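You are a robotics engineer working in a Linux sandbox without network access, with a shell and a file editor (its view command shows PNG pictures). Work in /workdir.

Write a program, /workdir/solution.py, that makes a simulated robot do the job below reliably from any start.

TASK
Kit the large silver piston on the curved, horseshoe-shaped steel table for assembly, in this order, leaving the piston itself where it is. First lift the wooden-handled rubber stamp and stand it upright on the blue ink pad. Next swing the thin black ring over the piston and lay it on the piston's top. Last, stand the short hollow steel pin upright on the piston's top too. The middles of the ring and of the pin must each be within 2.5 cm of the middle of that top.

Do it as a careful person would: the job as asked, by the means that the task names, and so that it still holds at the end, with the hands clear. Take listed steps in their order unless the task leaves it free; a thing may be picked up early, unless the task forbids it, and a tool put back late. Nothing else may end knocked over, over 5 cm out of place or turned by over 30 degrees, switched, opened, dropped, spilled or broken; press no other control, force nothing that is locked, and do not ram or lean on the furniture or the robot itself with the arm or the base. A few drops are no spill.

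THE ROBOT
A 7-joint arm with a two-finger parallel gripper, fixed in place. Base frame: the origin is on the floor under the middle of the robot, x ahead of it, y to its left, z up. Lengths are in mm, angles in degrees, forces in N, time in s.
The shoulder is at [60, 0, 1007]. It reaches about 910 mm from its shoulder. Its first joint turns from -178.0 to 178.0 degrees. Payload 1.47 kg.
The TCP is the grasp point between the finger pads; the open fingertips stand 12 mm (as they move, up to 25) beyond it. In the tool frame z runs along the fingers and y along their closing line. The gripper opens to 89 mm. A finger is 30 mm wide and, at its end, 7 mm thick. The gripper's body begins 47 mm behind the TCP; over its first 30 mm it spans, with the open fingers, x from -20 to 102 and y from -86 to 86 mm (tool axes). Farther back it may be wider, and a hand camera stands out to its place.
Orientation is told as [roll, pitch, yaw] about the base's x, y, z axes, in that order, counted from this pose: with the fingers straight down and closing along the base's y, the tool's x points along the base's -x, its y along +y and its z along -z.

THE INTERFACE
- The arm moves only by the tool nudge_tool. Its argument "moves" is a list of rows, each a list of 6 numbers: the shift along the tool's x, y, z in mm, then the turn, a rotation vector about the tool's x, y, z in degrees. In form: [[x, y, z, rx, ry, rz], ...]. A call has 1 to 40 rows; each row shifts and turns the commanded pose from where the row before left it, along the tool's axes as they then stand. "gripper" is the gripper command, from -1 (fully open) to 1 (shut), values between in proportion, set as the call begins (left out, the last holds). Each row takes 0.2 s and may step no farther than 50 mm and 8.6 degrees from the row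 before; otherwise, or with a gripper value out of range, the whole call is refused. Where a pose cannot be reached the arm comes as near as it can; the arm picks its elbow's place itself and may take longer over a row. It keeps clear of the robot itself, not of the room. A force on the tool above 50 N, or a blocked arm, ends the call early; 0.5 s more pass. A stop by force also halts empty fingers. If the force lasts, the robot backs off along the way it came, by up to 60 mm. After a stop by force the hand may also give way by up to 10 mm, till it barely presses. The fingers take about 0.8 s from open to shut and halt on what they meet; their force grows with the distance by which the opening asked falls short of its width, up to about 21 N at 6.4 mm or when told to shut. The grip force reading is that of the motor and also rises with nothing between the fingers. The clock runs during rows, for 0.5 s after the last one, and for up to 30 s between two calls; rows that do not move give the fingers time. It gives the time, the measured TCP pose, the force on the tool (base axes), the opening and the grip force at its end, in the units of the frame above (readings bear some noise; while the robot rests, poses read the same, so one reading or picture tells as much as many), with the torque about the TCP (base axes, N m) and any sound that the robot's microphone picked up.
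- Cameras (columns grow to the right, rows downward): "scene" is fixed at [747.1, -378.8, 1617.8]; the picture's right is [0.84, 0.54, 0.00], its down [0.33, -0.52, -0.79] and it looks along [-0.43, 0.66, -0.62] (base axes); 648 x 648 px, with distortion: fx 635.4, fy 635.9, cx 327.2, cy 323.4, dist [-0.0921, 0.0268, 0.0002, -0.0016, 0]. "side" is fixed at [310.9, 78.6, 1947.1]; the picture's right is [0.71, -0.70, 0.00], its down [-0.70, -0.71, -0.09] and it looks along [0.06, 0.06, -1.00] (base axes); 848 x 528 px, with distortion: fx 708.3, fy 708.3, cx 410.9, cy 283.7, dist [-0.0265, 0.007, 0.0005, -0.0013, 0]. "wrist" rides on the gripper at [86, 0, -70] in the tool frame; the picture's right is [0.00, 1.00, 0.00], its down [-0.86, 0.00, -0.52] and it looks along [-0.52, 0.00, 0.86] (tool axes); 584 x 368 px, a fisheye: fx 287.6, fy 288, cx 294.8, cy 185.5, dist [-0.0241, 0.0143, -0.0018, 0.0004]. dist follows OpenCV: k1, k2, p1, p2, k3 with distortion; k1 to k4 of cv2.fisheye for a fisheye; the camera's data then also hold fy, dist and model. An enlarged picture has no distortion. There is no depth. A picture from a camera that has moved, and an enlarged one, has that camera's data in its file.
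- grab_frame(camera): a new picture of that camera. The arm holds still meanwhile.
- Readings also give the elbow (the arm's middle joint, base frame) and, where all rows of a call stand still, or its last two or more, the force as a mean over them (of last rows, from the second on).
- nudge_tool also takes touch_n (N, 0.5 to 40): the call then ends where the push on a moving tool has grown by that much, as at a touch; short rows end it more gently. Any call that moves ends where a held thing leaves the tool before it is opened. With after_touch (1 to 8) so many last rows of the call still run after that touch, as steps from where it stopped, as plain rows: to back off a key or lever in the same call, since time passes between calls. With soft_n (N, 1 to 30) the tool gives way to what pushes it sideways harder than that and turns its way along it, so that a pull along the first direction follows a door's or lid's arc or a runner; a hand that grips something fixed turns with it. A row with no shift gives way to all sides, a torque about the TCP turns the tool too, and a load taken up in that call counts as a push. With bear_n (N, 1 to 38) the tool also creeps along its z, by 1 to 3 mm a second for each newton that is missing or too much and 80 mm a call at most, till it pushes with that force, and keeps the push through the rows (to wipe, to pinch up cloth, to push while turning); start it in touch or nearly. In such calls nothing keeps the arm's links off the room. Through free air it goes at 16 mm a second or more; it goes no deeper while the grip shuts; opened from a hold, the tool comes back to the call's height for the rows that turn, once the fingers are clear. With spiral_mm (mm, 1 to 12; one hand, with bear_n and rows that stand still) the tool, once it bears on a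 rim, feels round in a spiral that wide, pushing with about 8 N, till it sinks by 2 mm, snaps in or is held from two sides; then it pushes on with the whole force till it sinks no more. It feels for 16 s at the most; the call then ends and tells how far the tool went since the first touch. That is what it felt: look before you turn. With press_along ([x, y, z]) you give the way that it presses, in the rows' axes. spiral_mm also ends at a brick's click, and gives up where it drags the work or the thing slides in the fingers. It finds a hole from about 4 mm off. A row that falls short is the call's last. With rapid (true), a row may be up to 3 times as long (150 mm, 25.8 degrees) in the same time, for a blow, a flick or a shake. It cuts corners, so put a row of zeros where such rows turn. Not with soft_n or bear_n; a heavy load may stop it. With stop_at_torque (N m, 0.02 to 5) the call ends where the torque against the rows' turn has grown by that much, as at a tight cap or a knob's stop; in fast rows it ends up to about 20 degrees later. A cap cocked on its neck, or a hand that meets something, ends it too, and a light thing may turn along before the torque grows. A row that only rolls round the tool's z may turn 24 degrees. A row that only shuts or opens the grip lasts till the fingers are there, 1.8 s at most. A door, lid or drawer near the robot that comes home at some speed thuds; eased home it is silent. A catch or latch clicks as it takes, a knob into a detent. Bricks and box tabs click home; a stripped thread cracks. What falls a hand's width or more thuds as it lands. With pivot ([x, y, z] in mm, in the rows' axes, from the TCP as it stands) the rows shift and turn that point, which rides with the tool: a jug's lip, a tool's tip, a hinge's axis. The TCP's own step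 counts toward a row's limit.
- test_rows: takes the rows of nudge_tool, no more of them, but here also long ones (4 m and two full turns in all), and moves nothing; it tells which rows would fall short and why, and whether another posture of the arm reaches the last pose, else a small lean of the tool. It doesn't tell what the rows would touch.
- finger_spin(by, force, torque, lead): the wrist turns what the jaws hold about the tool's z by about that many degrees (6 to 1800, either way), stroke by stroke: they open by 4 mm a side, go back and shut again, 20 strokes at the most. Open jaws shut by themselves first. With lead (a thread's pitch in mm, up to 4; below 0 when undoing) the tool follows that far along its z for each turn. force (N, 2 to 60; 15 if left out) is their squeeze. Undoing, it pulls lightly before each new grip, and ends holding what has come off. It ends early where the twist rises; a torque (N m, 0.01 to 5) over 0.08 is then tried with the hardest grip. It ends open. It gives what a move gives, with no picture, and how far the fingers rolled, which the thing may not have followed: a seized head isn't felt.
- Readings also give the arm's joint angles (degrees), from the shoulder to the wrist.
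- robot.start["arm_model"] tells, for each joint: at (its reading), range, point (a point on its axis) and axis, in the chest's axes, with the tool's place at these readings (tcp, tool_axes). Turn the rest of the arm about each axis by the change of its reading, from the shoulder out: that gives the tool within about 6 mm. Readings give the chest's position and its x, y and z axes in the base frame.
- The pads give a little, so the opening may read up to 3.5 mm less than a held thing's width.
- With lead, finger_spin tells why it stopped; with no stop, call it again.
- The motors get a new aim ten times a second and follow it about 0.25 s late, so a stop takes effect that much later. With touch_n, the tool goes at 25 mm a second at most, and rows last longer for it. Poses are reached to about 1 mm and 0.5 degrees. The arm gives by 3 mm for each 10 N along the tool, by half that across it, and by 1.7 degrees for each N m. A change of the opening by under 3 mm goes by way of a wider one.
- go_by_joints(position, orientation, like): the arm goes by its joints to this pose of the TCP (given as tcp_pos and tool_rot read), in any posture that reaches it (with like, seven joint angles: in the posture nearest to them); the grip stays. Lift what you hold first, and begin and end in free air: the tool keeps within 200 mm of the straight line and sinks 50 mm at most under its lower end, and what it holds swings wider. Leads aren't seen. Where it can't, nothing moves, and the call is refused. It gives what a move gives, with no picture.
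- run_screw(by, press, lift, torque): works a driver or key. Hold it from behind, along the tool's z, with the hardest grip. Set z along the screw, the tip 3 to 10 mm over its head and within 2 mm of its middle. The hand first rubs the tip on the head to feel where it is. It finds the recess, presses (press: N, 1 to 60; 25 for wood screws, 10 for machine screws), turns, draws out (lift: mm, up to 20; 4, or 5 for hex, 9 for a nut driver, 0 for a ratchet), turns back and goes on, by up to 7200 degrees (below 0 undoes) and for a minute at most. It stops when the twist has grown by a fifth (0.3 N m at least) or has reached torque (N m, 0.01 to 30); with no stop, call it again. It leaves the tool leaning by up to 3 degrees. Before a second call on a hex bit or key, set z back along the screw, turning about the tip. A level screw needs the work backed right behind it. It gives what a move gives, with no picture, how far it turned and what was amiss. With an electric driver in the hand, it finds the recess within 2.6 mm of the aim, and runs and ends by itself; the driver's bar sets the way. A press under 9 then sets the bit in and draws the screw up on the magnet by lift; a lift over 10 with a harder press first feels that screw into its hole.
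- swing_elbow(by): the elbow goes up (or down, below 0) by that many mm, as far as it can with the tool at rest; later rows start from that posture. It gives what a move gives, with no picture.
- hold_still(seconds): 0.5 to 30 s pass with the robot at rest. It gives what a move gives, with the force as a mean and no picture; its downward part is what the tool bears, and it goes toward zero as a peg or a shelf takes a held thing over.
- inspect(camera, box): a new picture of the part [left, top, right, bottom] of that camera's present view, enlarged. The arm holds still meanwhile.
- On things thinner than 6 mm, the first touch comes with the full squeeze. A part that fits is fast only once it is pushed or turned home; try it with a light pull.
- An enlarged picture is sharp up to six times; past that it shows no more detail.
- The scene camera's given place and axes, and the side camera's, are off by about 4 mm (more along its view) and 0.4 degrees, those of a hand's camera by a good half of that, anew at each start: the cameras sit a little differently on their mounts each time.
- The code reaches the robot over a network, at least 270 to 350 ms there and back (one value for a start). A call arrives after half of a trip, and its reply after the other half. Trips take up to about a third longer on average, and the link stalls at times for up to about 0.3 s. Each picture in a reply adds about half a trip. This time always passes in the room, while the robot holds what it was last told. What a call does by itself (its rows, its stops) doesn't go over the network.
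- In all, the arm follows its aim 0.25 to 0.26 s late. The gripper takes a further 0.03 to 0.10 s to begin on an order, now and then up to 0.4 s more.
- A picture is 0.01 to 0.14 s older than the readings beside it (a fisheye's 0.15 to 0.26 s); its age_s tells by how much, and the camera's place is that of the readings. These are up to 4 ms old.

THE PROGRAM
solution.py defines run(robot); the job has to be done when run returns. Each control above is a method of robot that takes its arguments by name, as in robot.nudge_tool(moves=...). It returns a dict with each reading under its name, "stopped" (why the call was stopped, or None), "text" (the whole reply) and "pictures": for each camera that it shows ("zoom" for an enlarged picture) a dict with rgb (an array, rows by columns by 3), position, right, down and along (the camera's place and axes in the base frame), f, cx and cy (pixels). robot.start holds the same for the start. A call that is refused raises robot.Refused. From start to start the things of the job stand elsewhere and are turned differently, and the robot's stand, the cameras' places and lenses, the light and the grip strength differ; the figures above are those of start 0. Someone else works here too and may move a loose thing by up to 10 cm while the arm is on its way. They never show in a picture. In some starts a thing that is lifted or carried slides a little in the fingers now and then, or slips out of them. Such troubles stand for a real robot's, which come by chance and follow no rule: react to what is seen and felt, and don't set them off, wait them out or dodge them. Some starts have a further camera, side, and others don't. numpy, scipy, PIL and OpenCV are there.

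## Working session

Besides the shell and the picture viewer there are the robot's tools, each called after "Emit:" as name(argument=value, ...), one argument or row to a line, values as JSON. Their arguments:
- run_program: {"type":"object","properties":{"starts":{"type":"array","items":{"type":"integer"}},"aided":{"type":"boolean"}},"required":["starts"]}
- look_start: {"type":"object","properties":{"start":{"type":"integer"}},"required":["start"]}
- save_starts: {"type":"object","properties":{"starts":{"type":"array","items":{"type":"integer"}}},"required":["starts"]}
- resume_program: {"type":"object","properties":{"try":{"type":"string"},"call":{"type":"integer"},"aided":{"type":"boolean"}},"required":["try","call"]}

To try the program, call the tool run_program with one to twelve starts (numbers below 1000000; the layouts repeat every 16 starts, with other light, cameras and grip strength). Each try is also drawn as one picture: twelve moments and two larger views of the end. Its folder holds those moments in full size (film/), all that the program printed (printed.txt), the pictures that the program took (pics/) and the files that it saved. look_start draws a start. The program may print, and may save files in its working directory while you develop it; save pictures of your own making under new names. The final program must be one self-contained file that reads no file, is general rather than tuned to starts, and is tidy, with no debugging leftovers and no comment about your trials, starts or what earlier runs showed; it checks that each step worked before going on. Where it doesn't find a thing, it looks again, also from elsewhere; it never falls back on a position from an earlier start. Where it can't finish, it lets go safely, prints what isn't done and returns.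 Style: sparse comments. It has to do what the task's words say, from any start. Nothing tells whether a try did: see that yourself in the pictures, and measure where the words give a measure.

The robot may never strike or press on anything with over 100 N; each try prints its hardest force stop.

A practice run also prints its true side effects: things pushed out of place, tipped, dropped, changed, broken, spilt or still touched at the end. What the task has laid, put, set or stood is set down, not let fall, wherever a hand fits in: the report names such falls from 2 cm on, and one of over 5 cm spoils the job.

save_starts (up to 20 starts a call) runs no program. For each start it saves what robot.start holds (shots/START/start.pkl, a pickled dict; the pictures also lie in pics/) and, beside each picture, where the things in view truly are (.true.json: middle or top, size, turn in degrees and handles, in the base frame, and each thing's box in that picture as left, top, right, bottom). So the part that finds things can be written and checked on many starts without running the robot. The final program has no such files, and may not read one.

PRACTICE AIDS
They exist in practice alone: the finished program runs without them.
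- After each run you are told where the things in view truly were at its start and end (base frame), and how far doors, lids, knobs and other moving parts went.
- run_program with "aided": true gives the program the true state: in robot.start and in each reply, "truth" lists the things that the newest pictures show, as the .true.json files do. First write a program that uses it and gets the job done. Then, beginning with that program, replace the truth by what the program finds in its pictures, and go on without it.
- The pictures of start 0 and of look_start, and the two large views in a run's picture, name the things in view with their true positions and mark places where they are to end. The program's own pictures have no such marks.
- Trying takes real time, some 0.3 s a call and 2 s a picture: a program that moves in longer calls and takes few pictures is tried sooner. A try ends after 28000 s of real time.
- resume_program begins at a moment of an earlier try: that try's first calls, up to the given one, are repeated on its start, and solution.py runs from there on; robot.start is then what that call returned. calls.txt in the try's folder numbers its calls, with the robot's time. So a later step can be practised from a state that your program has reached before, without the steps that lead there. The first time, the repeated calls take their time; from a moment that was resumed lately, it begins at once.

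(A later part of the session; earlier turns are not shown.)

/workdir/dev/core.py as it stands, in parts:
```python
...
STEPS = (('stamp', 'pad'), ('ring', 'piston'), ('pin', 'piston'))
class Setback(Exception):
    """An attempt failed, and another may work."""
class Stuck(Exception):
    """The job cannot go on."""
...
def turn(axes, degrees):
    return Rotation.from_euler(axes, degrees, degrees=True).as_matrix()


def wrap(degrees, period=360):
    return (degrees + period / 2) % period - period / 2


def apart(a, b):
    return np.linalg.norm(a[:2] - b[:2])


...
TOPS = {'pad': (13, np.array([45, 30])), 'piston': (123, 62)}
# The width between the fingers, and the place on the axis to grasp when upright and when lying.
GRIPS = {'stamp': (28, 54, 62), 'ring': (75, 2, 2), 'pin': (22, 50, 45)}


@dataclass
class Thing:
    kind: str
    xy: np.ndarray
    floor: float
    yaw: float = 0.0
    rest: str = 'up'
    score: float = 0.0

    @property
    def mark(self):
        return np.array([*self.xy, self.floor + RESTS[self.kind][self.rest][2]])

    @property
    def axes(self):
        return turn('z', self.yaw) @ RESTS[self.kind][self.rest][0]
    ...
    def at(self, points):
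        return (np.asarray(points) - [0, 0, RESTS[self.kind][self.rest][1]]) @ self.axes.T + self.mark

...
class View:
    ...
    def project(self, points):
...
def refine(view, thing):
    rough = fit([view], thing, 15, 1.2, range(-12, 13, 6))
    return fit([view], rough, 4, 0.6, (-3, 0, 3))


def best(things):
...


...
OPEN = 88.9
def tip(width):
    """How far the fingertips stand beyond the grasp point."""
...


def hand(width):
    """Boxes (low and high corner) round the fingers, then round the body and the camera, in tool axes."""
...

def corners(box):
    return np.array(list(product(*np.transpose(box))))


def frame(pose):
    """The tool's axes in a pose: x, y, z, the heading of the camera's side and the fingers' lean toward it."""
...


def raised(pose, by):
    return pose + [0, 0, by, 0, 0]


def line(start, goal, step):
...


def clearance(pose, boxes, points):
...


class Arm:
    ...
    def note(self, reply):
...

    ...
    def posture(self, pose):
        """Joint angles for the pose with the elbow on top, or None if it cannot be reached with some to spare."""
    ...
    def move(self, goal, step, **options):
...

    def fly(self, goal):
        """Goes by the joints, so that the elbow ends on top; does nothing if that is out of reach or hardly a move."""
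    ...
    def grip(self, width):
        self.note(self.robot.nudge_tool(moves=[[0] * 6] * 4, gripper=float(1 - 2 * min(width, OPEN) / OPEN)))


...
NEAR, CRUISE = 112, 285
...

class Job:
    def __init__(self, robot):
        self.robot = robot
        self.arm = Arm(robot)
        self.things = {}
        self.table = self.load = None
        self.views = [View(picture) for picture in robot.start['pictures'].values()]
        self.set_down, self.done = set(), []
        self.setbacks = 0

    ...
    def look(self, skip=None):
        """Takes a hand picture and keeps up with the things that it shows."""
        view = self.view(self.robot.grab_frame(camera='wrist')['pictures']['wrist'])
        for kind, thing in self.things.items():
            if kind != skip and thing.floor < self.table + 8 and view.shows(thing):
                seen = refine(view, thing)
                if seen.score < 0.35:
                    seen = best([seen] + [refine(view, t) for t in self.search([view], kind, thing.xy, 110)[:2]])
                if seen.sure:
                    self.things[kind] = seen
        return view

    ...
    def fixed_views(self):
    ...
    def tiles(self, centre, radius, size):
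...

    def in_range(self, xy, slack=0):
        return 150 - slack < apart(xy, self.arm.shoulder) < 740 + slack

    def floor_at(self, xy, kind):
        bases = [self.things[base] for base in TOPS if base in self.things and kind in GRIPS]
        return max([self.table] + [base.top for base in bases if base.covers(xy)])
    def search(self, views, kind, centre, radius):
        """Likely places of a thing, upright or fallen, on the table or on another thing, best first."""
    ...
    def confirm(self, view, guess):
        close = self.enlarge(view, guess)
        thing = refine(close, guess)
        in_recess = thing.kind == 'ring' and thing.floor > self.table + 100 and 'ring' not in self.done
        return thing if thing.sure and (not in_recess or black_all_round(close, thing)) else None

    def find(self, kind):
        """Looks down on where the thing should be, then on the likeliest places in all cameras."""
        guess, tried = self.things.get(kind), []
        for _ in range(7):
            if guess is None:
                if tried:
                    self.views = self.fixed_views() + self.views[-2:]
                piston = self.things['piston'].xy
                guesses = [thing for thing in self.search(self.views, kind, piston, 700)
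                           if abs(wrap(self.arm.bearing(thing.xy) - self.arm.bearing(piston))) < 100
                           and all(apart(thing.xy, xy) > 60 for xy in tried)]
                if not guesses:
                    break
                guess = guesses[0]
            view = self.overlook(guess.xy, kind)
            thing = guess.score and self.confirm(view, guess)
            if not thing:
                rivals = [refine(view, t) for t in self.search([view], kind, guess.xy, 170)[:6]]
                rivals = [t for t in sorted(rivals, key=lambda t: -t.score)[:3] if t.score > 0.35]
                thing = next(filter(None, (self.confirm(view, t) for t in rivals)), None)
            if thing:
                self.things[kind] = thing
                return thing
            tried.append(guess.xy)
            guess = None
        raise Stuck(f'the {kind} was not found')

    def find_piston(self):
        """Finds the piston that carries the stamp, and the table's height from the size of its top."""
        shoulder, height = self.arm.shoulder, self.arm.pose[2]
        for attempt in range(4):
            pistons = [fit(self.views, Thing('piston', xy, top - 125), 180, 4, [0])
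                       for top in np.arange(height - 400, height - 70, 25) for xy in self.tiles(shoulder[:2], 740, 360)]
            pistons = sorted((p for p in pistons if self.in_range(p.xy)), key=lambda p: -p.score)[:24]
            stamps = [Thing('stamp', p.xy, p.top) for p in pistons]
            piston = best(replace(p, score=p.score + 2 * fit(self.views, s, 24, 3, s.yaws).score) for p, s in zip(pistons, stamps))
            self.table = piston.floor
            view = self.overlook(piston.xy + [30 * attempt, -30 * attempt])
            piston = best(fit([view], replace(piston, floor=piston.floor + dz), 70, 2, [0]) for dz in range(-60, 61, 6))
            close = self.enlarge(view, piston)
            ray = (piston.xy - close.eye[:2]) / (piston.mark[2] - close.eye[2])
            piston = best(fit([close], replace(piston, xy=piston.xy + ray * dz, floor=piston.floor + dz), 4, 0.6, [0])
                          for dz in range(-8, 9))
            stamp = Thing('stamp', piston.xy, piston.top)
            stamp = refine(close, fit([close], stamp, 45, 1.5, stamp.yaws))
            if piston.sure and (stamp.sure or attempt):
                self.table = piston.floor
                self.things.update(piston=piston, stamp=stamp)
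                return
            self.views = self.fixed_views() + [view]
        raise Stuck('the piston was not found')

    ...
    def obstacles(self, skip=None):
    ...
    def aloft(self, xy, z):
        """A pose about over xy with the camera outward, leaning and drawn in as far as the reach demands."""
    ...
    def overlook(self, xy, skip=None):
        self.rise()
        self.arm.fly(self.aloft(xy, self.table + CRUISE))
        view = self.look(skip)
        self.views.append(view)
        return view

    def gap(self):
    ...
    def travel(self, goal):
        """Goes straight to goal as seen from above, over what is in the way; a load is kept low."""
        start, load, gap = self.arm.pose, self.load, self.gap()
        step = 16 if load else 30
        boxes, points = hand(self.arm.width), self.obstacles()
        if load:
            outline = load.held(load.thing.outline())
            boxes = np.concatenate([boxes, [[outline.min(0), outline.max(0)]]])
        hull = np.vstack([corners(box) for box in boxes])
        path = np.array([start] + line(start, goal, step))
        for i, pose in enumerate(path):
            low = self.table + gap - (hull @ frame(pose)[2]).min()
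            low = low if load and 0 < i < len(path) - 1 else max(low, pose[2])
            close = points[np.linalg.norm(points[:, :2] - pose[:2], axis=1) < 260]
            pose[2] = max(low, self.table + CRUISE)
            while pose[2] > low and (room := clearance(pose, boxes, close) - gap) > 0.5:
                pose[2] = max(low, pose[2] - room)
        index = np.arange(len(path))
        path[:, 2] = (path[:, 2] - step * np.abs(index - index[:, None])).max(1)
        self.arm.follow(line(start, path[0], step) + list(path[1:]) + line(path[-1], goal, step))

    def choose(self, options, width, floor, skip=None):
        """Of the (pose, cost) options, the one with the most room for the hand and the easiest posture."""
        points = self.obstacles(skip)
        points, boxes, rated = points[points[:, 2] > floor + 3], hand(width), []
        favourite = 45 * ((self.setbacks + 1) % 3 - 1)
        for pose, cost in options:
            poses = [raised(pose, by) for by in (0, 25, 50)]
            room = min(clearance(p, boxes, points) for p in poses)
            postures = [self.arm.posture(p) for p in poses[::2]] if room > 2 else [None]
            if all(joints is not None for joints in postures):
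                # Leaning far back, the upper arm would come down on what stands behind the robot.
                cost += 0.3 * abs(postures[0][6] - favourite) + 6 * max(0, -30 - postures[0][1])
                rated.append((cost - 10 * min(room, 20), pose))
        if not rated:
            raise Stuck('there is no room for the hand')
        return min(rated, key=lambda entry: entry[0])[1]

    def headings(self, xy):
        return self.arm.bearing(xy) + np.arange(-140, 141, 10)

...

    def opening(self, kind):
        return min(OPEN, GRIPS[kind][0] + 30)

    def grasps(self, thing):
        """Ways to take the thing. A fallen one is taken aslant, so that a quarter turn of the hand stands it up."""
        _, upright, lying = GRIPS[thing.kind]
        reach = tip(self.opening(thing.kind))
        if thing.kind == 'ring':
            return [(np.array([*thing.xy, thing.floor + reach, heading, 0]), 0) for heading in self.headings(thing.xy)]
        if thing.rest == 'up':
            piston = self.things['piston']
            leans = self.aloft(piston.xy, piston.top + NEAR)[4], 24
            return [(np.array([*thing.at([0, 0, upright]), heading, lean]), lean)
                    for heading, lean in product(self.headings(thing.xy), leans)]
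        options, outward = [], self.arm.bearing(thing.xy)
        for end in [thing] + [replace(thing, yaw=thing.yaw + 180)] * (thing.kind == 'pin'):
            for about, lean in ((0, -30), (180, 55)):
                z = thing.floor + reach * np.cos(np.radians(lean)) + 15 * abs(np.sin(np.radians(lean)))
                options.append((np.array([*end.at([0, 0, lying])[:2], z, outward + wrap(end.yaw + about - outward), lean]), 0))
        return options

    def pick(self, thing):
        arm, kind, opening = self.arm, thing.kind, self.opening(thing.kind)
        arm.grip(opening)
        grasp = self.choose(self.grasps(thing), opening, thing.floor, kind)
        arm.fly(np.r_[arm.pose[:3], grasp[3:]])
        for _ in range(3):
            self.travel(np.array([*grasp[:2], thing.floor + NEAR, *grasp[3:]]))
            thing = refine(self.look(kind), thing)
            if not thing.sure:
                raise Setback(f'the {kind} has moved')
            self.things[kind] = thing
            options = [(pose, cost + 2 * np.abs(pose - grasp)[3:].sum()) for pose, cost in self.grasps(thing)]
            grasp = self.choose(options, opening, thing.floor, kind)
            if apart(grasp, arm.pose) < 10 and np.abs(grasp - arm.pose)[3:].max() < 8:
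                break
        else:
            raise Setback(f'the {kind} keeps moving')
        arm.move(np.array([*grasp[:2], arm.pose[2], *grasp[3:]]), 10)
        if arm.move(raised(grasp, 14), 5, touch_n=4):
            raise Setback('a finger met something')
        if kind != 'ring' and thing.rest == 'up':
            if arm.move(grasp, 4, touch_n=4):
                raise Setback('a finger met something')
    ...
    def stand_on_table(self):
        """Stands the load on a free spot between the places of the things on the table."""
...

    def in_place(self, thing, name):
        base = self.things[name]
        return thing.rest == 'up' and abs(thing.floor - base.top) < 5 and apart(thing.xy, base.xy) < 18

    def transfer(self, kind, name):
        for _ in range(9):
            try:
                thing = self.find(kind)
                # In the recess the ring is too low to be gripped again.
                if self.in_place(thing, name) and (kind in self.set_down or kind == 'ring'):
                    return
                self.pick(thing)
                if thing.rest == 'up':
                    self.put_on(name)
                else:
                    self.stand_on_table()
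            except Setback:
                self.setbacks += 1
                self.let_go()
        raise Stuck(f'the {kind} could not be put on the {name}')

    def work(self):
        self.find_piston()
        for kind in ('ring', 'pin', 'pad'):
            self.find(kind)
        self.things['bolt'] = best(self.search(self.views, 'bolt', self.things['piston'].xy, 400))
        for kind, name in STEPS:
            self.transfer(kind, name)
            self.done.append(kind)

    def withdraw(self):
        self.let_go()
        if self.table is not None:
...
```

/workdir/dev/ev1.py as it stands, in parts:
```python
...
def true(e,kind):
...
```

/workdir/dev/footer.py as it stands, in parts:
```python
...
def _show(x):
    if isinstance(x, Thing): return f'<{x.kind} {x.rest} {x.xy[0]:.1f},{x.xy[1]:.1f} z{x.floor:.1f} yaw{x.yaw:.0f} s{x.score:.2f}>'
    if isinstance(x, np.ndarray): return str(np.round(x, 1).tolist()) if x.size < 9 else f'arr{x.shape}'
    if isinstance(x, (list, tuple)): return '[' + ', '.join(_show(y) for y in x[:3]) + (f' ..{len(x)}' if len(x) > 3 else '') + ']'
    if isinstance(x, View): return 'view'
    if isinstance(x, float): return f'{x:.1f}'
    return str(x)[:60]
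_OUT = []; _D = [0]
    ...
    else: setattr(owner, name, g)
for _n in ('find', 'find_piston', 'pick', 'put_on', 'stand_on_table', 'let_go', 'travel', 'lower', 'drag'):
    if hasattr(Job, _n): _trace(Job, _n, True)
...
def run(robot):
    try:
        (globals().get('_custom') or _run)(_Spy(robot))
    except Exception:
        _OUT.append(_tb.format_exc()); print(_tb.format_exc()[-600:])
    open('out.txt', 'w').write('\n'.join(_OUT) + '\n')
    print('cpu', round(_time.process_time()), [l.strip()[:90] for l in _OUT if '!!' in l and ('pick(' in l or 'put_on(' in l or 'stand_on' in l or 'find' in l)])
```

```bash
cd /workdir && cp dev/core.py dev/core_v1.py && python - <<'EOF'
s = open('dev/core.py').read()
def sub(old, new, count=1):
    global s
    assert s.count(old) >= 1, old
    s = s.replace(old, new)
def between(a, b, new):
    global s
    i = s.index(a); j = s.index(b, i)
    s = s[:i] + new + s[j:]

sub('''# The width between the fingers, and the place on the axis to grasp when upright and when lying.
GRIPS = {'stamp': (28, 54, 62), 'ring': (75, 2, 2), 'pin': (22, 50, 45)}
''', '''# The width and length, and the place on the axis to grasp when upright and when lying.
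GRIPS = {'stamp': (28, 70, 54, 56), 'ring': (75, 4, 2, 2), 'pin': (22, 60, 50, 38)}
''')
sub('''def corners(box):''', '''def opening(width):
    return min(OPEN, width + 30)


def corners(box):''')
sub('''def raised(pose, by):''', '''def on_floor(xy, floor, heading, lean, width):
    """The pose with the open fingertips on the floor and the lowest part of the pads beside xy."""
    pose = np.array([0, 0, 0, heading, lean], float)
    axes, side, reach = frame(pose), -np.sign(lean), tip(opening(width))
    pose[:3] = *xy - axes[:2] @ [8 * side, 0, reach - 6], floor - axes[2] @ [15 * side, 0, reach]
    return pose


def raised(pose, by):''')
between('''@dataclass
class Load:''', 'class Job:', '''@dataclass
class Hold:
    """A pose of the hand on a thing, and the turn about the closing line that would stand the thing up."""
    thing: Thing
    pose: np.ndarray
    width: float
    swing: float = 0.0
    cost: float = 0.0

    def held(self, points):
        """Points of the resting thing in tool axes."""
        return (points - self.pose[:3]) @ frame(self.pose)


''')
sub('''        self.things = {}
        self.table = self.load = None
''', '''        self.things, self.places = {}, []
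        self.table = self.load = None
''')
sub('''                    seen = best([seen] + [refine(view, t) for t in self.search([view], kind, thing.xy, 110)[:2]])
''', '''                    rivals = [t for t in self.search([view], kind, thing.xy, 110) if t.rest == thing.rest]
                    seen = best([seen] + [refine(view, t) for t in rivals[:2]])
''')
between('    def find(self, kind):', '    def find_piston(self):', '''    def guesses(self, kind):
        """Where the thing was; then the likeliest places round there, seen from two sides; then those in all cameras."""
        last, piston = self.things.get(kind), self.things['piston'].xy
        if last is None:
            yield from self.search(self.views, kind, piston, 700)[:2]
        else:
            if last.score:
                yield last
            across = turn('z', self.arm.bearing(last.xy))[:2, 1] * (45 + 15 * (self.setbacks % 3))
            yield from self.search([self.overlook(last.xy + side * across, kind) for side in (-1, 1)], kind, last.xy, 200)[:3]
        views = self.fixed_views()
        views += [self.overlook(xy, kind) for xy in [piston] + self.places] + self.fixed_views()
        yield from self.search(views, kind, piston, 700)[:6]

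    def find(self, kind):
        for guess in self.guesses(kind):
            thing = self.confirm(self.overlook(guess.xy, kind), guess)
            if thing:
                self.things[kind] = thing
                return thing
        raise Stuck(f'the {kind} was not found')

''')
sub('''    def in_range(self, xy, slack=0):
        return 150 - slack < apart(xy, self.arm.shoulder) < 740 + slack
''', '''    def in_range(self, xy, slack=0):
        bearing, piston = self.arm.bearing, self.things.get('piston')
        aside = piston and not slack and abs(wrap(bearing(xy) - bearing(piston.xy))) > 100
        return not aside and 150 - slack < apart(xy, self.arm.shoulder) < 740 + slack
''')
sub('''        view = self.look(skip)
        self.views.append(view)
        return view
''', '''        return self.look(skip)
''')
sub('''            if piston.sure and (stamp.sure or attempt):
''', '''            if piston.sure and (stamp.sure or attempt):
                self.views.append(view)
''')
sub('''        if load:
            outline = load.held(load.thing.outline())
            boxes = np.concatenate([boxes, [[outline.min(0), outline.max(0)]]])
        hull = np.vstack([corners(box) for box in boxes])
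''', '''        hull = np.vstack([corners(box) for box in boxes])
        if load:
            outline = load.thing.outline()
            hull = np.vstack([hull, load.held(outline)])
            # Room to spare under the load, in case it slides.
            room = load.held(np.vstack([outline, outline - [0, 0, gap - 15]]))
            boxes = np.concatenate([boxes, [[room.min(0), room.max(0)]]])
''')
between('    def choose(self, options', '    def headings(self, xy):', '''    def choose(self, holds):
        """The hold with the most room for the hand and the easiest posture."""
        kind, rated = holds[0].thing.kind, []
        points = self.obstacles(kind)
        points = points[points[:, 2] > holds[0].thing.floor + 3]
        favourite = 45 * ((self.setbacks + 1) % 3 - 1)
        for hold in holds:
            boxes, poses = hand(opening(hold.width)), [raised(hold.pose, by) for by in (0, 25, 50)]
            lowest = hold.pose[2] + (np.vstack([corners(box) for box in boxes[6:]]) @ frame(hold.pose)[2]).min()
            room = min(20, lowest - hold.thing.floor, *(clearance(pose, boxes, points) for pose in poses))
            postures = [self.arm.posture(pose) for pose in poses[::2]] if room > 2 else [None]
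            if all(joints is not None for joints in postures):
                # Leaning far back, the upper arm would come down on what stands behind the robot.
                strain = 0.3 * abs(postures[0][6] - favourite) + 8 * max(0, -33 - postures[0][1])
                rated.append((hold.cost + strain - 10 * room, hold))
        if not rated:
            raise Setback(f'there is no room for the hand at the {kind}')
        return min(rated, key=lambda entry: entry[0])[1]

''')
between('    def opening(self, kind):', '    def in_place(self', '''    def grasps(self, thing):
        """Ways to take the thing. A fallen one is best taken aslant, so that a quarter turn of the hand stands it up."""
        width, length, upright, lying = GRIPS[thing.kind]
        headings = self.headings(thing.xy)
        if thing.kind == 'ring':
            return [Hold(thing, on_floor(thing.xy, thing.floor, heading, lean, width), width, cost=7 * abs(lean))
                    for heading, lean in product(headings, (-22, -11, 0, 11, 22))]
        if thing.rest == 'up':
            piston = self.things['piston']
            least = self.aloft(piston.xy, piston.top + NEAR)[4]
            return [Hold(thing, np.array([*thing.at([0, 0, upright]), heading, lean]), width, cost=cost)
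                    for heading, (lean, cost) in product(headings, ((least, 0), (24, 12), (-24, 120)))]
        holds, outward = [], self.arm.bearing(thing.xy)
        for end in [thing] + [replace(thing, yaw=thing.yaw + 180)] * (thing.kind == 'pin'):
            for about, lean in product((0, 90, 180, 270), range(-30, 56, 17)):
                place, span = (length / 2, length) if about % 180 else (lying, width)
                pose = on_floor(end.at([0, 0, place])[:2], end.floor, outward + wrap(end.yaw + about - outward), lean, span)
                swing = {(0, -30): 1, (180, 55): -1}.get((about, lean), 0) * (98 if thing.rest == 'end' else 90)
                holds.append(Hold(end, pose, span, swing, 0 if swing else 150 + span))
        return holds

    def approach(self, thing):
        """Brings the open hand over the thing, and aims anew from there."""
        arm, kind = self.arm, thing.kind
        hold = self.choose(self.grasps(thing))
        arm.fly(np.r_[arm.pose[:3], hold.pose[3:]])
        for _ in range(3):
            arm.grip(opening(hold.width))
            self.travel(np.r_[hold.pose[:2], thing.floor + NEAR, hold.pose[3:]])
            thing = self.things[kind] = refine(self.look(kind), thing)
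            if not thing.sure:
                self.things[kind].score = 0
                raise Setback(f'the {kind} has moved')
            hold = self.choose([replace(h, cost=h.cost + 2 * np.abs(h.pose - hold.pose)[3:].sum()) for h in self.grasps(thing)])
            if apart(hold.pose, arm.pose) < 10 and np.abs(hold.pose - arm.pose)[3:].max() < 8:
                arm.move(np.r_[hold.pose[:2], arm.pose[2], hold.pose[3:]], 10)
                return hold
        raise Setback(f'the {kind} keeps moving')

    def pick(self, thing):
        arm, kind = self.arm, thing.kind
        hold = self.approach(thing)
        low = kind == 'ring' or thing.rest != 'up'
        if arm.move(raised(hold.pose, 16 * low), 5, touch_n=4):
            raise Setback('a finger met something')
        if low and (not arm.move(raised(hold.pose, -14), 2, touch_n=2.5) or arm.pose[2] > hold.pose[2] + 11):
            raise Setback(f'the fingers did not get down beside the {kind}')
        if thing.rest != 'up':
            arm.move(raised(arm.pose, tip(hold.width) - tip(arm.width)), 5)
        # Squeezed hard, the ring would spring away if it slipped.
        arm.grip(hold.width - 3 if kind == 'ring' else 0)
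        self.set_down.discard(kind)
        if not self.grips(hold):
            raise Setback(f'the fingers missed the {kind}')
        self.load = replace(hold, pose=np.r_[hold.pose[:2], arm.pose[2], hold.pose[3:]])
        del self.things[kind]
        arm.move(raised(self.load.pose, self.gap()), 5)
        self.check_grip()

    def grips(self, hold):
        return -(1.8 if hold.thing.kind == 'ring' else 6) < self.arm.width - hold.width < 5

    def holding(self):
        return self.load and self.arm.width > (self.load.width - 1.8 if self.load.thing.kind == 'ring' else 4)

    def check_grip(self):
        if not self.grips(self.load):
            raise Setback('the grip is lost')

    def restings(self, xy, floor, swing=0):
        """Holds that rest the load at xy: as it rested, or stood up by the swing."""
        load, holds = self.load, []
        thing = load.thing
        foot = load.held(thing.at([0, 0, 0]) if swing else np.array([*thing.xy, thing.floor]))
        for heading, more in product(self.headings(xy), range(0, 16, 3) if thing.kind == 'ring' else [0]):
            pose = np.array([0, 0, 0, heading, load.pose[4] + swing + more])
            pose[:3] = [*xy, floor] - frame(pose) @ foot
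            across = frame(pose) @ frame(load.pose).T @ thing.axes[:, 1]
            yaw = np.degrees(np.arctan2(-across[0], across[1])) if swing else thing.yaw + heading - load.pose[3]
            rested = Thing(thing.kind, xy, floor, yaw, 'up' if swing else thing.rest, score=1)
            holds.append(Hold(rested, pose, load.width, cost=10 * more + 0.1 * abs(heading - self.arm.pose[3])))
        return holds

    def lower(self, hold):
        """Sets the load down by touch, lets go and rises clear of it."""
        arm, pose, kind = self.arm, hold.pose, hold.thing.kind
        arm.move(np.r_[pose[:2], arm.pose[2], pose[3:]], 8)
        if not arm.move(raised(pose, -12), 2, touch_n=2.5):
            raise Setback(f'the {kind} met nothing to rest on')
        early = arm.pose[2] - pose[2]
        if early > 10 and hold.thing.floor > self.table + 100:
            # It may hang askew too, and would then topple off the piston.
            self.load.pose = raised(self.load.pose, early)
            raise Setback(f'the {kind} has slid in the fingers')
        self.check_grip()
        self.things[kind], self.load = hold.thing, None
        arm.grip(opening(hold.width))
        arm.move(raised(arm.pose, 45), 10)

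    def put_on(self, name):
        for _ in range(4):
            base = self.things[name]
            holds = self.restings(base.xy, base.top)
            for hold in holds if name == 'pad' else []:
                hold.cost += 0.7 * abs(wrap(hold.thing.yaw - base.yaw, 180))
            hold = self.choose(holds)
            self.travel(raised(hold.pose, 1.5 * self.gap()))
            self.check_grip()
            view = self.look(name)
            seen = refine(view, base)
            if not seen.sure:
                seen = next(iter(self.search(self.fixed_views() + [view], name, base.xy, 130)), base)
                seen = seen if apart(seen.xy, base.xy) > 15 else base
            self.things[name] = seen
            if apart(seen.xy, base.xy) < 10:
                self.lower(replace(hold, thing=replace(hold.thing, xy=seen.xy), pose=hold.pose + [*seen.xy - base.xy, 0, 0, 0]))
                self.set_down.add(hold.thing.kind)
                return
        raise Setback(f'the {name} keeps moving')

    def put_on_table(self):
        """Sets the load down on a free spot nearby, between places where things have stood."""
        here, points = self.arm.pose[:2], self.obstacles()
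        known = cv2.convexHull(np.float32(self.places + [self.things['piston'].xy, self.load.thing.xy]))
        spots = []
        for xy in self.tiles(here, 400, 16):
            inside = cv2.pointPolygonTest(known, tuple(map(float, xy)), True)
            if inside > -8:
                room = np.linalg.norm(points[:, :2] - xy, axis=1).min()
                spots.append((0.15 * apart(xy, here) - min(room, 100) - min(inside, 20), xy))
        spots = sorted(spots, key=lambda spot: spot[0])[:15:3]
        hold = self.choose([replace(hold, cost=hold.cost + 3 * cost + 300 * (swing != self.load.swing))
                            for (cost, xy), swing in product(spots, {self.load.swing, 0})
                            for hold in self.restings(xy, self.table, swing)])
        self.travel(raised(hold.pose, self.gap()))
        self.check_grip()
        self.lower(hold)

    def let_go(self):
        """Sets down what is still held, on the table or at worst right below, and leaves the hand open."""
        arm = self.arm
        try:
            if self.holding():
                self.put_on_table()
        except Setback:
            if self.holding():
                arm.move(raised(arm.pose, self.table - arm.pose[2]), 3, touch_n=2.5)
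        if self.load:
            self.things[self.load.thing.kind] = replace(self.load.thing, xy=arm.pose[:2], floor=self.table, score=0)
        self.load = None
        arm.grip(max(opening(arm.width), 50))

''')
sub('''        self.note(self.robot.nudge_tool(moves=[[0] * 6] * 4, gripper=float(1 - 2 * min(width, OPEN) / OPEN)))
''', '''        if abs(width - self.width) > 1:
            self.note(self.robot.nudge_tool(moves=[[0] * 6] * 4, gripper=float(1 - 2 * width / OPEN)))
''')
sub('self.stand_on_table()', 'self.put_on_table()')
sub('''        for kind in ('ring', 'pin', 'pad'):
            self.find(kind)
        self.things['bolt'] = best(self.search(self.views, 'bolt', self.things['piston'].xy, 400))
        for kind, name in STEPS:
            self.transfer(kind, name)
            self.done.append(kind)
''', '''        for kind in ('ring', 'pin', 'pad'):
            self.places.append(self.find(kind).xy)
        self.things['bolt'] = best(self.search(self.views, 'bolt', self.things['piston'].xy, 400))
        # The second round checks that the earlier steps still hold.
        for kind, name in 2 * STEPS:
            self.done.discard(kind)
            self.transfer(kind, name)
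            self.done.add(kind)
''')
sub('self.set_down, self.done = set(), []', 'self.set_down, self.done = set(), set()')
sub("and 'ring' not in self.done", "and 'pin' not in self.done")
sub('''        for _ in range(9):
            try:
                thing = self.find(kind)''', '''        for _ in range(12):
            try:
                thing = self.find(kind)''')
open('dev/core.py', 'w').write(s)

f = open('dev/footer.py').read()
f = f.replace("'stand_on_table', 'let_go', 'travel', 'lower', 'drag'", "'put_on_table', 'let_go', 'lower'")
f = f.replace("    if isinstance(x, View): return 'view'\n", "    if isinstance(x, View): return 'view'\n    if isinstance(x, Hold): return f'H{_show(x.pose)}w{x.width}sw{x.swing}'\n")
f = f.replace("'stand_on' in l", "'put_on_table(' in l")
open('dev/footer.py', 'w').write(f)
EOF
cat > dev/emulate.py <<'EOF'

# dev only: lets the load go somewhere along the carry, to practise the recovery
_J = []
_init = Job.__init__
def _init2(self, robot):
    _init(self, robot); _J.append(self)
    _J.append(np.random.default_rng(int(abs(robot.start['pictures']['scene']['position'][0]) * 1000) + _SEED))
    _J.append(list(_KINDS))
Job.__init__ = _init2
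_follow = Arm.follow
def _follow2(self, poses, **options):
    job, rng, kinds = _J
    if job.load and job.load.thing.kind in kinds and len(poses) > 9 and not options and job.load.thing.rest == 'up':
        kind = job.load.thing.kind; kinds.remove(kind)
        k = int(rng.uniform(*_RANGE[kind]) * (len(poses) - 2)) + 1
        tilt = [0, 0, 0, 0, rng.choice([-1, 1]) * rng.uniform(*_TILT) * (kind != 'ring')]
        if self.posture(poses[k] + tilt) is None: tilt[4] = abs(tilt[4])
        _follow(self, poses[:k] + line(poses[k - 1], poses[k] + tilt, 16))
        rows = [np.r_[self.axes.T @ (poses[k] - poses[k - 1]), 0, 0, 0].tolist()] * 2
        self.note(self.robot.nudge_tool(moves=rows, gripper=-1.0))
        self.grip(72 if kind == 'ring' else 0)
        _OUT.append(f'EMULATED {kind} row {k}/{len(poses)} tilt {tilt[4]:.0f}')
        raise Setback('emulated slip')
    return _follow(self, poses, **options)
Arm.follow = _follow2
EOF
cat > dev/build.sh <<'EOF'
#!/bin/bash
# build.sh [config line]
cd /workdir
if [ -n "$1" ]; then (cat dev/core.py dev/footer.py; echo "$1"; cat dev/emulate.py) > solution.py; else cat dev/core.py dev/footer.py > solution.py; fi
python -c "import ast;ast.parse(open('solution.py').read())" && python -m pyflakes dev/core.py 2>/dev/null; true
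EOF
chmod +x dev/build.sh; dev/build.sh "_SEED=0; _KINDS=['stamp','ring','pin']; _RANGE={'stamp':(0.05,0.95),'ring':(0.3,1),'pin':(0.2,1)}; _TILT=(15,35)"; grep -n "self.views" dev/core.py
```

```text
421:        self.views = [View(picture) for picture in robot.start['pictures'].values()]
493:            yield from self.search(self.views, kind, piston, 700)[:2]
515:            pistons = [fit(self.views, Thing('piston', xy, top - 125), 180, 4, [0])
519:            piston = best(replace(p, score=p.score + 2 * fit(self.views, s, 24, 3, s.yaws).score) for p, s in zip(pistons, stamps))
530:                self.views.append(view)
534:            self.views = self.fixed_views() + [view]
792:        self.things['bolt'] = best(self.search(self.views, 'bolt', self.things['piston'].xy, 400))
```

Emit:
run_program(
  starts=[32,33,34,35,36,37,38,39],
  aided=true,
)

```text
start 32: the program ran to its end; ended at 53 s after 23 calls; force stops 0; side effects: stamp is still touched; picture: runs/014_start32/film.png
truly, at the start (base frame, mm): rubber stamp middle [615.0, 105.0, 1103.0], turned 0.0 degrees; ink pad middle [266.0, 219.0, 951.0], turned 29.0 degrees; piston ring middle [447.0, 122.0, 947.0], turned -75.0 degrees; large piston middle [615.0, 105.0, 1007.0], turned 25.0 degrees; piston pin middle [121.0, 239.0, 975.0], turned -107.0 degrees; small piston middle [450.0, -310.0, 932.0], turned -10.0 degrees; small piston middle [565.0, -315.0, 932.0], turned -3.0 degrees; parts scale middle [250.0, -380.0, 909.0], turned 0.0 degrees; small piston middle [680.0, -310.0, 932.0], turned 4.0 degrees; parts scale tare button middle [305.0, -466.0, 919.0], slid to -0.0 (shut 0.0, open 2.0)
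truly, at the end (base frame, mm): rubber stamp middle [514.0, 125.0, 1138.0], turned 45.0 degrees; ink pad middle [266.0, 219.0, 951.0], turned 29.0 degrees; piston ring middle [447.0, 122.0, 947.0], turned -75.0 degrees; large piston middle [615.0, 105.0, 1007.0], turned 25.0 degrees; piston pin middle [121.0, 239.0, 975.0], turned -107.0 degrees
truly, parts that move: parts scale tare button slides from 0 (shut) to 2 (open) mm: -0 at the start, -0 to -0 on the way, -0 at the end
^^^^^^^^^^^^^^^^^^^^^^^^^^^^^^^^^^^
  File "solution.py", line 589, in travel
    self.arm.follow(line(start, path[0], step) + list(path[1:]) + line(path[-1], goal, step))
    ~~~~~~~~~~~~~~~^^^^^^^^^^^^^^^^^^^^^^^^^^^^^^^^^^^^^^^^^^^^^^^^^^^^^^^^^^^^^^^^^^^^^^^^^^
  File "solution.py", line 892, in _follow2
    rows = [np.r_[self.axes.T @ (poses[k] - poses[k - 1]), 0, 0, 0].tolist()] * 2
                  ~~~~~~~~~~~~^~~~~~~~~~~~~~~~~~~~~~~~~~~
ValueError: matmul: Input operand 1 has a mismatch in its core dimension 0, with gufunc signature (n?,k),(k,m?)->(n?,m?) (size 5 is different from 3)

cpu 19 ["!! put_on(pad) ValueError('matmul: Input operand 1 has a mismatch in its core dimension 0,"]

start 33: the program ran to its end; ended at 54 s after 23 calls; force stops 0; side effects: stamp is still touched; picture: runs/014_start33/film.png
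truly, at the start (base frame, mm): rubber stamp middle [615.0, 105.0, 1103.0], turned 0.0 degrees; ink pad middle [94.0, 329.0, 951.0], turned 62.0 degrees; piston ring middle [393.0, 108.0, 947.0], turned 43.0 degrees; large piston middle [615.0, 105.0, 1007.0], turned 25.0 degrees; piston pin middle [207.0, 218.0, 975.0], turned -175.0 degrees
truly, at the end (base frame, mm): rubber stamp middle [475.0, 170.0, 1086.0], turned 17.0 degrees; ink pad middle [94.0, 329.0, 951.0], turned 62.0 degrees; piston ring middle [393.0, 108.0, 947.0], turned 43.0 degrees; large piston middle [615.0, 105.0, 1007.0], turned 25.0 degrees; piston pin middle [207.0, 218.0, 975.0], turned -175.0 degrees
^^^^^^^^^^^^^^^^^^^^^^^^^^^^^^^^^^^
  File "solution.py", line 589, in travel
    self.arm.follow(line(start, path[0], step) + list(path[1:]) + line(path[-1], goal, step))
    ~~~~~~~~~~~~~~~^^^^^^^^^^^^^^^^^^^^^^^^^^^^^^^^^^^^^^^^^^^^^^^^^^^^^^^^^^^^^^^^^^^^^^^^^^
  File "solution.py", line 892, in _follow2
    rows = [np.r_[self.axes.T @ (poses[k] - poses[k - 1]), 0, 0, 0].tolist()] * 2
                  ~~~~~~~~~~~~^~~~~~~~~~~~~~~~~~~~~~~~~~~
ValueError: matmul: Input operand 1 has a mismatch in its core dimension 0, with gufunc signature (n?,k),(k,m?)->(n?,m?) (size 5 is different from 3)

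cpu 21 ["!! put_on(pad) ValueError('matmul: Input operand 1 has a mismatch in its core dimension 0,"]

start 34: the program ran to its end; ended at 53 s after 23 calls; force stops 0; side effects: stamp is still touched; picture: runs/014_start34/film.png
truly, at the start (base frame, mm): rubber stamp middle [665.0, 105.0, 1103.0], turned 0.0 degrees; ink pad middle [330.0, 249.0, 951.0], turned 126.0 degrees; piston ring middle [460.0, 142.0, 947.0], turned -141.0 degrees; large piston middle [665.0, 105.0, 1007.0], turned 25.0 degrees; piston pin middle [175.0, 310.0, 975.0], turned -85.0 degrees
truly, at the end (base frame, mm): rubber stamp middle [400.0, 223.0, 1037.0], turned -37.0 degrees; ink pad middle [330.0, 249.0, 951.0], turned 126.0 degrees; piston ring middle [460.0, 142.0, 947.0], turned -141.0 degrees; large piston middle [665.0, 105.0, 1007.0], turned 25.0 degrees; piston pin middle [175.0, 310.0, 975.0], turned -85.0 degrees
^^^^^^^^^^^^^^^^^^^^^^^^^^^^^^^^^^^
  File "solution.py", line 589, in travel
    self.arm.follow(line(start, path[0], step) + list(path[1:]) + line(path[-1], goal, step))
    ~~~~~~~~~~~~~~~^^^^^^^^^^^^^^^^^^^^^^^^^^^^^^^^^^^^^^^^^^^^^^^^^^^^^^^^^^^^^^^^^^^^^^^^^^
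  File "solution.py", line 892, in _follow2
    rows = [np.r_[self.axes.T @ (poses[k] - poses[k - 1]), 0, 0, 0].tolist()] * 2
                  ~~~~~~~~~~~~^~~~~~~~~~~~~~~~~~~~~~~~~~~
ValueError: matmul: Input operand 1 has a mismatch in its core dimension 0, with gufunc signature (n?,k),(k,m?)->(n?,m?) (size 5 is different from 3)

cpu 18 ["!! put_on(pad) ValueError('matmul: Input operand 1 has a mismatch in its core dimension 0,"]

start 35: the program ran to its end; ended at 47 s after 23 calls; force stops 0; side effects: stamp is still touched; picture: runs/014_start35/film.png
truly, at the start (base frame, mm): rubber stamp middle [665.0, 105.0, 1103.0], turned 0.0 degrees; ink pad middle [229.0, 262.0, 951.0], turned -46.0 degrees; piston ring middle [442.0, 178.0, 947.0], turned 130.0 degrees; large piston middle [665.0, 105.0, 1007.0], turned 25.0 degrees; piston pin middle [376.0, 290.0, 975.0], turned 31.0 degrees
truly, at the end (base frame, mm): rubber stamp middle [654.0, 112.0, 1148.0], turned -1.0 degrees; ink pad middle [229.0, 262.0, 951.0], turned -46.0 degrees; piston ring middle [442.0, 178.0, 947.0], turned 130.0 degrees; large piston middle [665.0, 105.0, 1007.0], turned 25.0 degrees; piston pin middle [376.0, 290.0, 975.0], turned 31.0 degrees
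^^^^^^^^^^^^^^^^^^^^^^^^^^^^^^^^^^^
  File "solution.py", line 589, in travel
    self.arm.follow(line(start, path[0], step) + list(path[1:]) + line(path[-1], goal, step))
    ~~~~~~~~~~~~~~~^^^^^^^^^^^^^^^^^^^^^^^^^^^^^^^^^^^^^^^^^^^^^^^^^^^^^^^^^^^^^^^^^^^^^^^^^^
  File "solution.py", line 892, in _follow2
    rows = [np.r_[self.axes.T @ (poses[k] - poses[k - 1]), 0, 0, 0].tolist()] * 2
                  ~~~~~~~~~~~~^~~~~~~~~~~~~~~~~~~~~~~~~~~
ValueError: matmul: Input operand 1 has a mismatch in its core dimension 0, with gufunc signature (n?,k),(k,m?)->(n?,m?) (size 5 is different from 3)

cpu 18 ["!! put_on(pad) ValueError('matmul: Input operand 1 has a mismatch in its core dimension 0,"]

start 36: the program ran to its end; ended at 50 s after 23 calls; force stops 0; side effects: stamp is still touched; picture: runs/014_start36/film.png
truly, at the start (base frame, mm): rubber stamp middle [665.0, 105.0, 1103.0], turned 0.0 degrees; ink pad middle [178.0, 308.0, 951.0], turned -136.0 degrees; piston ring middle [506.0, 84.0, 947.0], turned 48.0 degrees; large piston middle [665.0, 105.0, 1007.0], turned 25.0 degrees; piston pin middle [357.0, 242.0, 975.0], turned 6.0 degrees
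truly, at the end (base frame, mm): rubber stamp middle [626.0, 123.0, 1148.0], turned 0.0 degrees; ink pad middle [178.0, 308.0, 951.0], turned -136.0 degrees; piston ring middle [506.0, 84.0, 947.0], turned 48.0 degrees; large piston middle [665.0, 105.0, 1007.0], turned 25.0 degrees; piston pin middle [357.0, 242.0, 975.0], turned 6.0 degrees
^^^^^^^^^^^^^^^^^^^^^^^^^^^^^^^^^^^
  File "solution.py", line 589, in travel
    self.arm.follow(line(start, path[0], step) + list(path[1:]) + line(path[-1], goal, step))
    ~~~~~~~~~~~~~~~^^^^^^^^^^^^^^^^^^^^^^^^^^^^^^^^^^^^^^^^^^^^^^^^^^^^^^^^^^^^^^^^^^^^^^^^^^
  File "solution.py", line 892, in _follow2
    rows = [np.r_[self.axes.T @ (poses[k] - poses[k - 1]), 0, 0, 0].tolist()] * 2
                  ~~~~~~~~~~~~^~~~~~~~~~~~~~~~~~~~~~~~~~~
ValueError: matmul: Input operand 1 has a mismatch in its core dimension 0, with gufunc signature (n?,k),(k,m?)->(n?,m?) (size 5 is different from 3)

cpu 19 ["!! put_on(pad) ValueError('matmul: Input operand 1 has a mismatch in its core dimension 0,"]

start 37: the program ran to its end; ended at 54 s after 23 calls; force stops 0; side effects: stamp is still touched; picture: runs/014_start37/film.png
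truly, at the start (base frame, mm): rubber stamp middle [665.0, 105.0, 1103.0], turned 0.0 degrees; ink pad middle [176.0, 357.0, 951.0], turned 158.0 degrees; piston ring middle [416.0, 172.0, 947.0], turned -76.0 degrees; large piston middle [665.0, 105.0, 1007.0], turned 25.0 degrees; piston pin middle [153.0, 254.0, 975.0], turned 40.0 degrees; small piston middle [500.0, -310.0, 932.0], turned -10.0 degrees; parts scale middle [300.0, -380.0, 909.0], turned 0.0 degrees; small piston middle [615.0, -315.0, 932.0], turned -3.0 degrees
truly, at the end (base frame, mm): rubber stamp middle [591.0, 148.0, 1142.0], turned -4.0 degrees; ink pad middle [176.0, 357.0, 951.0], turned 158.0 degrees; piston ring middle [416.0, 172.0, 947.0], turned -76.0 degrees; large piston middle [665.0, 105.0, 1007.0], turned 25.0 degrees; piston pin middle [153.0, 254.0, 975.0], turned 40.0 degrees
^^^^^^^^^^^^^^^^^^^^^^^^^^^^^^^^^^^
  File "solution.py", line 589, in travel
    self.arm.follow(line(start, path[0], step) + list(path[1:]) + line(path[-1], goal, step))
    ~~~~~~~~~~~~~~~^^^^^^^^^^^^^^^^^^^^^^^^^^^^^^^^^^^^^^^^^^^^^^^^^^^^^^^^^^^^^^^^^^^^^^^^^^
  File "solution.py", line 892, in _follow2
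    rows = [np.r_[self.axes.T @ (poses[k] - poses[k - 1]), 0, 0, 0].tolist()] * 2
                  ~~~~~~~~~~~~^~~~~~~~~~~~~~~~~~~~~~~~~~~
ValueError: matmul: Input operand 1 has a mismatch in its core dimension 0, with gufunc signature (n?,k),(k,m?)->(n?,m?) (size 5 is different from 3)

cpu 18 ["!! put_on(pad) ValueError('matmul: Input operand 1 has a mismatch in its core dimension 0,"]

start 38: the program ran to its end; ended at 54 s after 23 calls; force stops 0; side effects: stamp is still touched; picture: runs/014_start38/film.png
truly, at the start (base frame, mm): rubber stamp middle [615.0, 105.0, 1103.0], turned 0.0 degrees; ink pad middle [155.0, 302.0, 951.0], turned 51.0 degrees; piston ring middle [383.0, 142.0, 947.0], turned -10.0 degrees; large piston middle [615.0, 105.0, 1007.0], turned 25.0 degrees; piston pin middle [240.0, 339.0, 975.0], turned -109.0 degrees; small piston middle [450.0, -310.0, 932.0], turned -10.0 degrees; small piston middle [565.0, -315.0, 932.0], turned -3.0 degrees
truly, at the end (base frame, mm): rubber stamp middle [396.0, 201.0, 1024.0], turned -5.0 degrees; ink pad middle [155.0, 302.0, 951.0], turned 51.0 degrees; piston ring middle [383.0, 142.0, 947.0], turned -10.0 degrees; large piston middle [615.0, 105.0, 1007.0], turned 25.0 degrees; piston pin middle [240.0, 339.0, 975.0], turned -109.0 degrees
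^^^^^^^^^^^^^^^^^^^^^^^^^^^^^^^^^^^
  File "solution.py", line 589, in travel
    self.arm.follow(line(start, path[0], step) + list(path[1:]) + line(path[-1], goal, step))
    ~~~~~~~~~~~~~~~^^^^^^^^^^^^^^^^^^^^^^^^^^^^^^^^^^^^^^^^^^^^^^^^^^^^^^^^^^^^^^^^^^^^^^^^^^
  File "solution.py", line 892, in _follow2
    rows = [np.r_[self.axes.T @ (poses[k] - poses[k - 1]), 0, 0, 0].tolist()] * 2
                  ~~~~~~~~~~~~^~~~~~~~~~~~~~~~~~~~~~~~~~~
ValueError: matmul: Input operand 1 has a mismatch in its core dimension 0, with gufunc signature (n?,k),(k,m?)->(n?,m?) (size 5 is different from 3)

cpu 19 ["!! put_on(pad) ValueError('matmul: Input operand 1 has a mismatch in its core dimension 0,"]

start 39: the program ran to its end; ended at 55 s after 23 calls; force stops 0; side effects: stamp is still touched; picture: runs/014_start39/film.png
truly, at the start (base frame, mm): rubber stamp middle [615.0, 105.0, 1103.0], turned 0.0 degrees; ink pad middle [100.0, 351.0, 951.0], turned -6.0 degrees; piston ring middle [426.0, 178.0, 947.0], turned -114.0 degrees; large piston middle [615.0, 105.0, 1007.0], turned 25.0 degrees; piston pin middle [320.0, 294.0, 975.0], turned -109.0 degrees
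truly, at the end (base frame, mm): rubber stamp middle [497.0, 167.0, 1105.0], turned -3.0 degrees; ink pad middle [100.0, 351.0, 951.0], turned -6.0 degrees; piston ring middle [426.0, 178.0, 947.0], turned -114.0 degrees; large piston middle [615.0, 105.0, 1007.0], turned 25.0 degrees; piston pin middle [320.0, 294.0, 975.0], turned -109.0 degrees
^^^^^^^^^^^^^^^^^^^^^^^^^^^^^^^^^^^
  File "solution.py", line 589, in travel
    self.arm.follow(line(start, path[0], step) + list(path[1:]) + line(path[-1], goal, step))
    ~~~~~~~~~~~~~~~^^^^^^^^^^^^^^^^^^^^^^^^^^^^^^^^^^^^^^^^^^^^^^^^^^^^^^^^^^^^^^^^^^^^^^^^^^
  File "solution.py", line 892, in _follow2
    rows = [np.r_[self.axes.T @ (poses[k] - poses[k - 1]), 0, 0, 0].tolist()] * 2
                  ~~~~~~~~~~~~^~~~~~~~~~~~~~~~~~~~~~~~~~~
ValueError: matmul: Input operand 1 has a mismatch in its core dimension 0, with gufunc signature (n?,k),(k,m?)->(n?,m?) (size 5 is different from 3)

cpu 21 ["!! put_on(pad) ValueError('matmul: Input operand 1 has a mismatch in its core dimension 0,"]
```

```bash
cd /workdir && sed -i 's/(poses\[k\] - poses\[k - 1\]), 0, 0, 0\]/(poses[k] - poses[k - 1])[:3], 0, 0, 0]/' dev/emulate.py && python - <<'EOF'
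f = open('/workdir/dev/footer.py').read()
i = f.index("    print('cpu'")
f = f[:i] + """    print('cpu', round(_time.process_time()), '; '.join(l.split('!!')[1].strip().split('(')[0] + ':' + l.split("('")[-1].replace('stopped in row', '')[:34] for l in _OUT if '!!' in l and any(w in l for w in ('pick(', 'put_on(', 'put_on_table(', 'find'))))
"""
f = f.replace("print(_tb.format_exc()[-600:])", "print(_tb.format_exc()[-200:])")
open('/workdir/dev/footer.py', 'w').write(f)
EOF
dev/build.sh "_SEED=0; _KINDS=['stamp','ring','pin']; _RANGE={'stamp':(0.05,0.95),'ring':(0.3,1),'pin':(0.2,1)}; _TILT=(15,35)"
```

```text
(no output)
```

Emit:
run_program(
  starts=[32,33],
  aided=true,
)

```text
start 32: the program ran to its end; ended at 157 s after 69 calls; force stops 0; side effects: stamp tipped; stamp on the floor; stamp was dropped, not set down; picture: runs/015_start32/film.png
truly, at the start (base frame, mm): rubber stamp middle [615.0, 105.0, 1103.0], turned 0.0 degrees; ink pad middle [266.0, 219.0, 951.0], turned 29.0 degrees; piston ring middle [447.0, 122.0, 947.0], turned -75.0 degrees; large piston middle [615.0, 105.0, 1007.0], turned 25.0 degrees; piston pin middle [121.0, 239.0, 975.0], turned -107.0 degrees; small piston middle [450.0, -310.0, 932.0], turned -10.0 degrees; small piston middle [565.0, -315.0, 932.0], turned -3.0 degrees; parts scale middle [250.0, -380.0, 909.0], turned 0.0 degrees; small piston middle [680.0, -310.0, 932.0], turned 4.0 degrees; parts scale tare button middle [305.0, -466.0, 919.0], slid to -0.0 (shut 0.0, open 2.0)
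truly, at the end (base frame, mm): rubber stamp middle [616.0, 353.0, 15.0], turned 173.0 degrees; ink pad middle [266.0, 219.0, 951.0], turned 29.0 degrees; piston ring middle [447.0, 122.0, 947.0], turned -75.0 degrees; large piston middle [615.0, 105.0, 1007.0], turned 25.0 degrees; piston pin middle [121.0, 239.0, 975.0], turned -107.0 degrees
truly, parts that move: parts scale tare button slides from 0 (shut) to 2 (open) mm: -0 at the start, -0 to -0 on the way, -0 at the end
Not done: the stamp on the pad, the ring on the piston, the pin on the piston (the stamp was not found).
cpu 215 put_on:emulated slip'); find:the stamp was not found')

start 33: the program ran to its end; ended at 330 s after 160 calls; force stops 0; side effects: none; picture: runs/015_start33/film.png
truly, at the start (base frame, mm): rubber stamp middle [615.0, 105.0, 1103.0], turned 0.0 degrees; ink pad middle [94.0, 329.0, 951.0], turned 62.0 degrees; piston ring middle [393.0, 108.0, 947.0], turned 43.0 degrees; large piston middle [615.0, 105.0, 1007.0], turned 25.0 degrees; piston pin middle [207.0, 218.0, 975.0], turned -175.0 degrees
truly, at the end (base frame, mm): rubber stamp middle [97.0, 327.0, 993.0], turned -177.0 degrees; ink pad middle [94.0, 329.0, 951.0], turned 62.0 degrees; piston ring middle [614.0, 106.0, 1071.0], turned 40.0 degrees; large piston middle [615.0, 105.0, 1007.0], turned 25.0 degrees; piston pin middle [613.0, 108.0, 1097.0], turned 112.0 degrees
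cpu 41 put_on:emulated slip'); put_on:emulated slip'); put_on:emulated slip')
```

```bash
cd /workdir && cat > dev/t5.py <<'EOF'
import sys, pickle, json, glob, numpy as np, cv2
sys.path.insert(0, 'dev')
from core import *
st = pickle.load(open('shots/0/start.pkl', 'rb'))
v = View(st['pictures']['scene'])
xs = np.arange(-100, 850); ys = np.arange(550, -150, -1)
x, y = np.meshgrid(xs, ys)
im = cv2.remap(np.asarray(st['pictures']['scene']['rgb']), v.project(np.dstack([x, y, np.full(x.shape, 945)])), None, cv2.INTER_LINEAR)
im = np.ascontiguousarray(im[..., ::-1])
P = lambda p: (int(p[0] + 100), int(550 - p[1]))
for s in range(16):
    T = {}
    for f in glob.glob(f'shots/{s}/**/*scene*.true.json', recursive=True):
        d = json.load(open(f)); d = d if isinstance(d, list) else d.get('things', d.get('truth'))
        for t in d:
            if 'centre' in t: T[t['name']] = np.array(t['centre'][:2])
    pis = T['large piston']
    R = np.array([[0, -1], [1, 0]]) if pis[1] < -300 else np.eye(2)
    sh = np.array([615, 105]) - R @ pis
    for n, c in (('ink pad', (255, 128, 0)), ('piston ring', (0, 0, 0)), ('piston pin', (0, 0, 255))):
        p = R @ T[n] + sh
        cv2.circle(im, P(p), 4, c, -1)
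cv2.circle(im, P((615, 105)), 62, (0, 255, 0), 1)
for gx in range(0, 900, 100): cv2.putText(im, str(gx), P((gx, -140)), 0, 0.4, (0, 255, 255))
for gy in range(-100, 600, 100): cv2.putText(im, str(gy), P((-95, gy)), 0, 0.4, (0, 255, 255))
cv2.imwrite('/tmp/m.png', im)
EOF
python dev/t5.py; grep -A8 "put_on(pad)$" runs/015_start32/out.txt | cut -c1-200 | head -14
```

```text
> put_on(pad)
 choose([H[263.7, 218.8, 1016.5, -92.9, 12.0]w28sw0.0, H[263.7, 218.8, 1016.5, -82.9, 12.0]w28sw0.0, H[263.7, 218.8, 1016.5, -72.9, 12.0]w28sw0.0 ..29]) = H[263.7, 218.8, 1016.5, 187.1, 12.0]w28sw0.0 
 #23 nudge_tool moves=17 t52.5 [519.8, 137.1, 1159.6] [-0.4, -19.9, -122.5] F-0.3 w28.5/27.8 j[20, 22, 5, 55, -14, 120, -38]
          TRUE rubber stamp [514.0, 127.0, 1139.0] yaw 45.0 tilt 32 rel [-5.8, -10.1, -20.6]
 #24 nudge_tool moves=2 gripper=-1.0 t54.2 [499.9, 142.9, 1146.3] [0.0, -20.0, -122.4] F0.1 w88.6/0.1 j[20, 16, 6, 66, -13, 115, -36] | heard: thud
          TRUE rubber stamp [556.0, 245.0, 925.0] yaw -103.0 tilt 166 rel [56.1, 102.1, -221.3]
 #25 nudge_tool moves=4 gripper=1.0 t56.7 [500.0, 142.9, 1146.2] [0.0, -20.0, -122.4] F0.0 w0.0/21.2 j[20, 16, 6, 66, -13, 115, -36] | heard: thud
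          TRUE rubber stamp [616.0, 353.0, 15.0] yaw 173.0 tilt 90 rel [116.0, 210.1, -1131.2]
EMULATED stamp row 10/37 tilt -32
```

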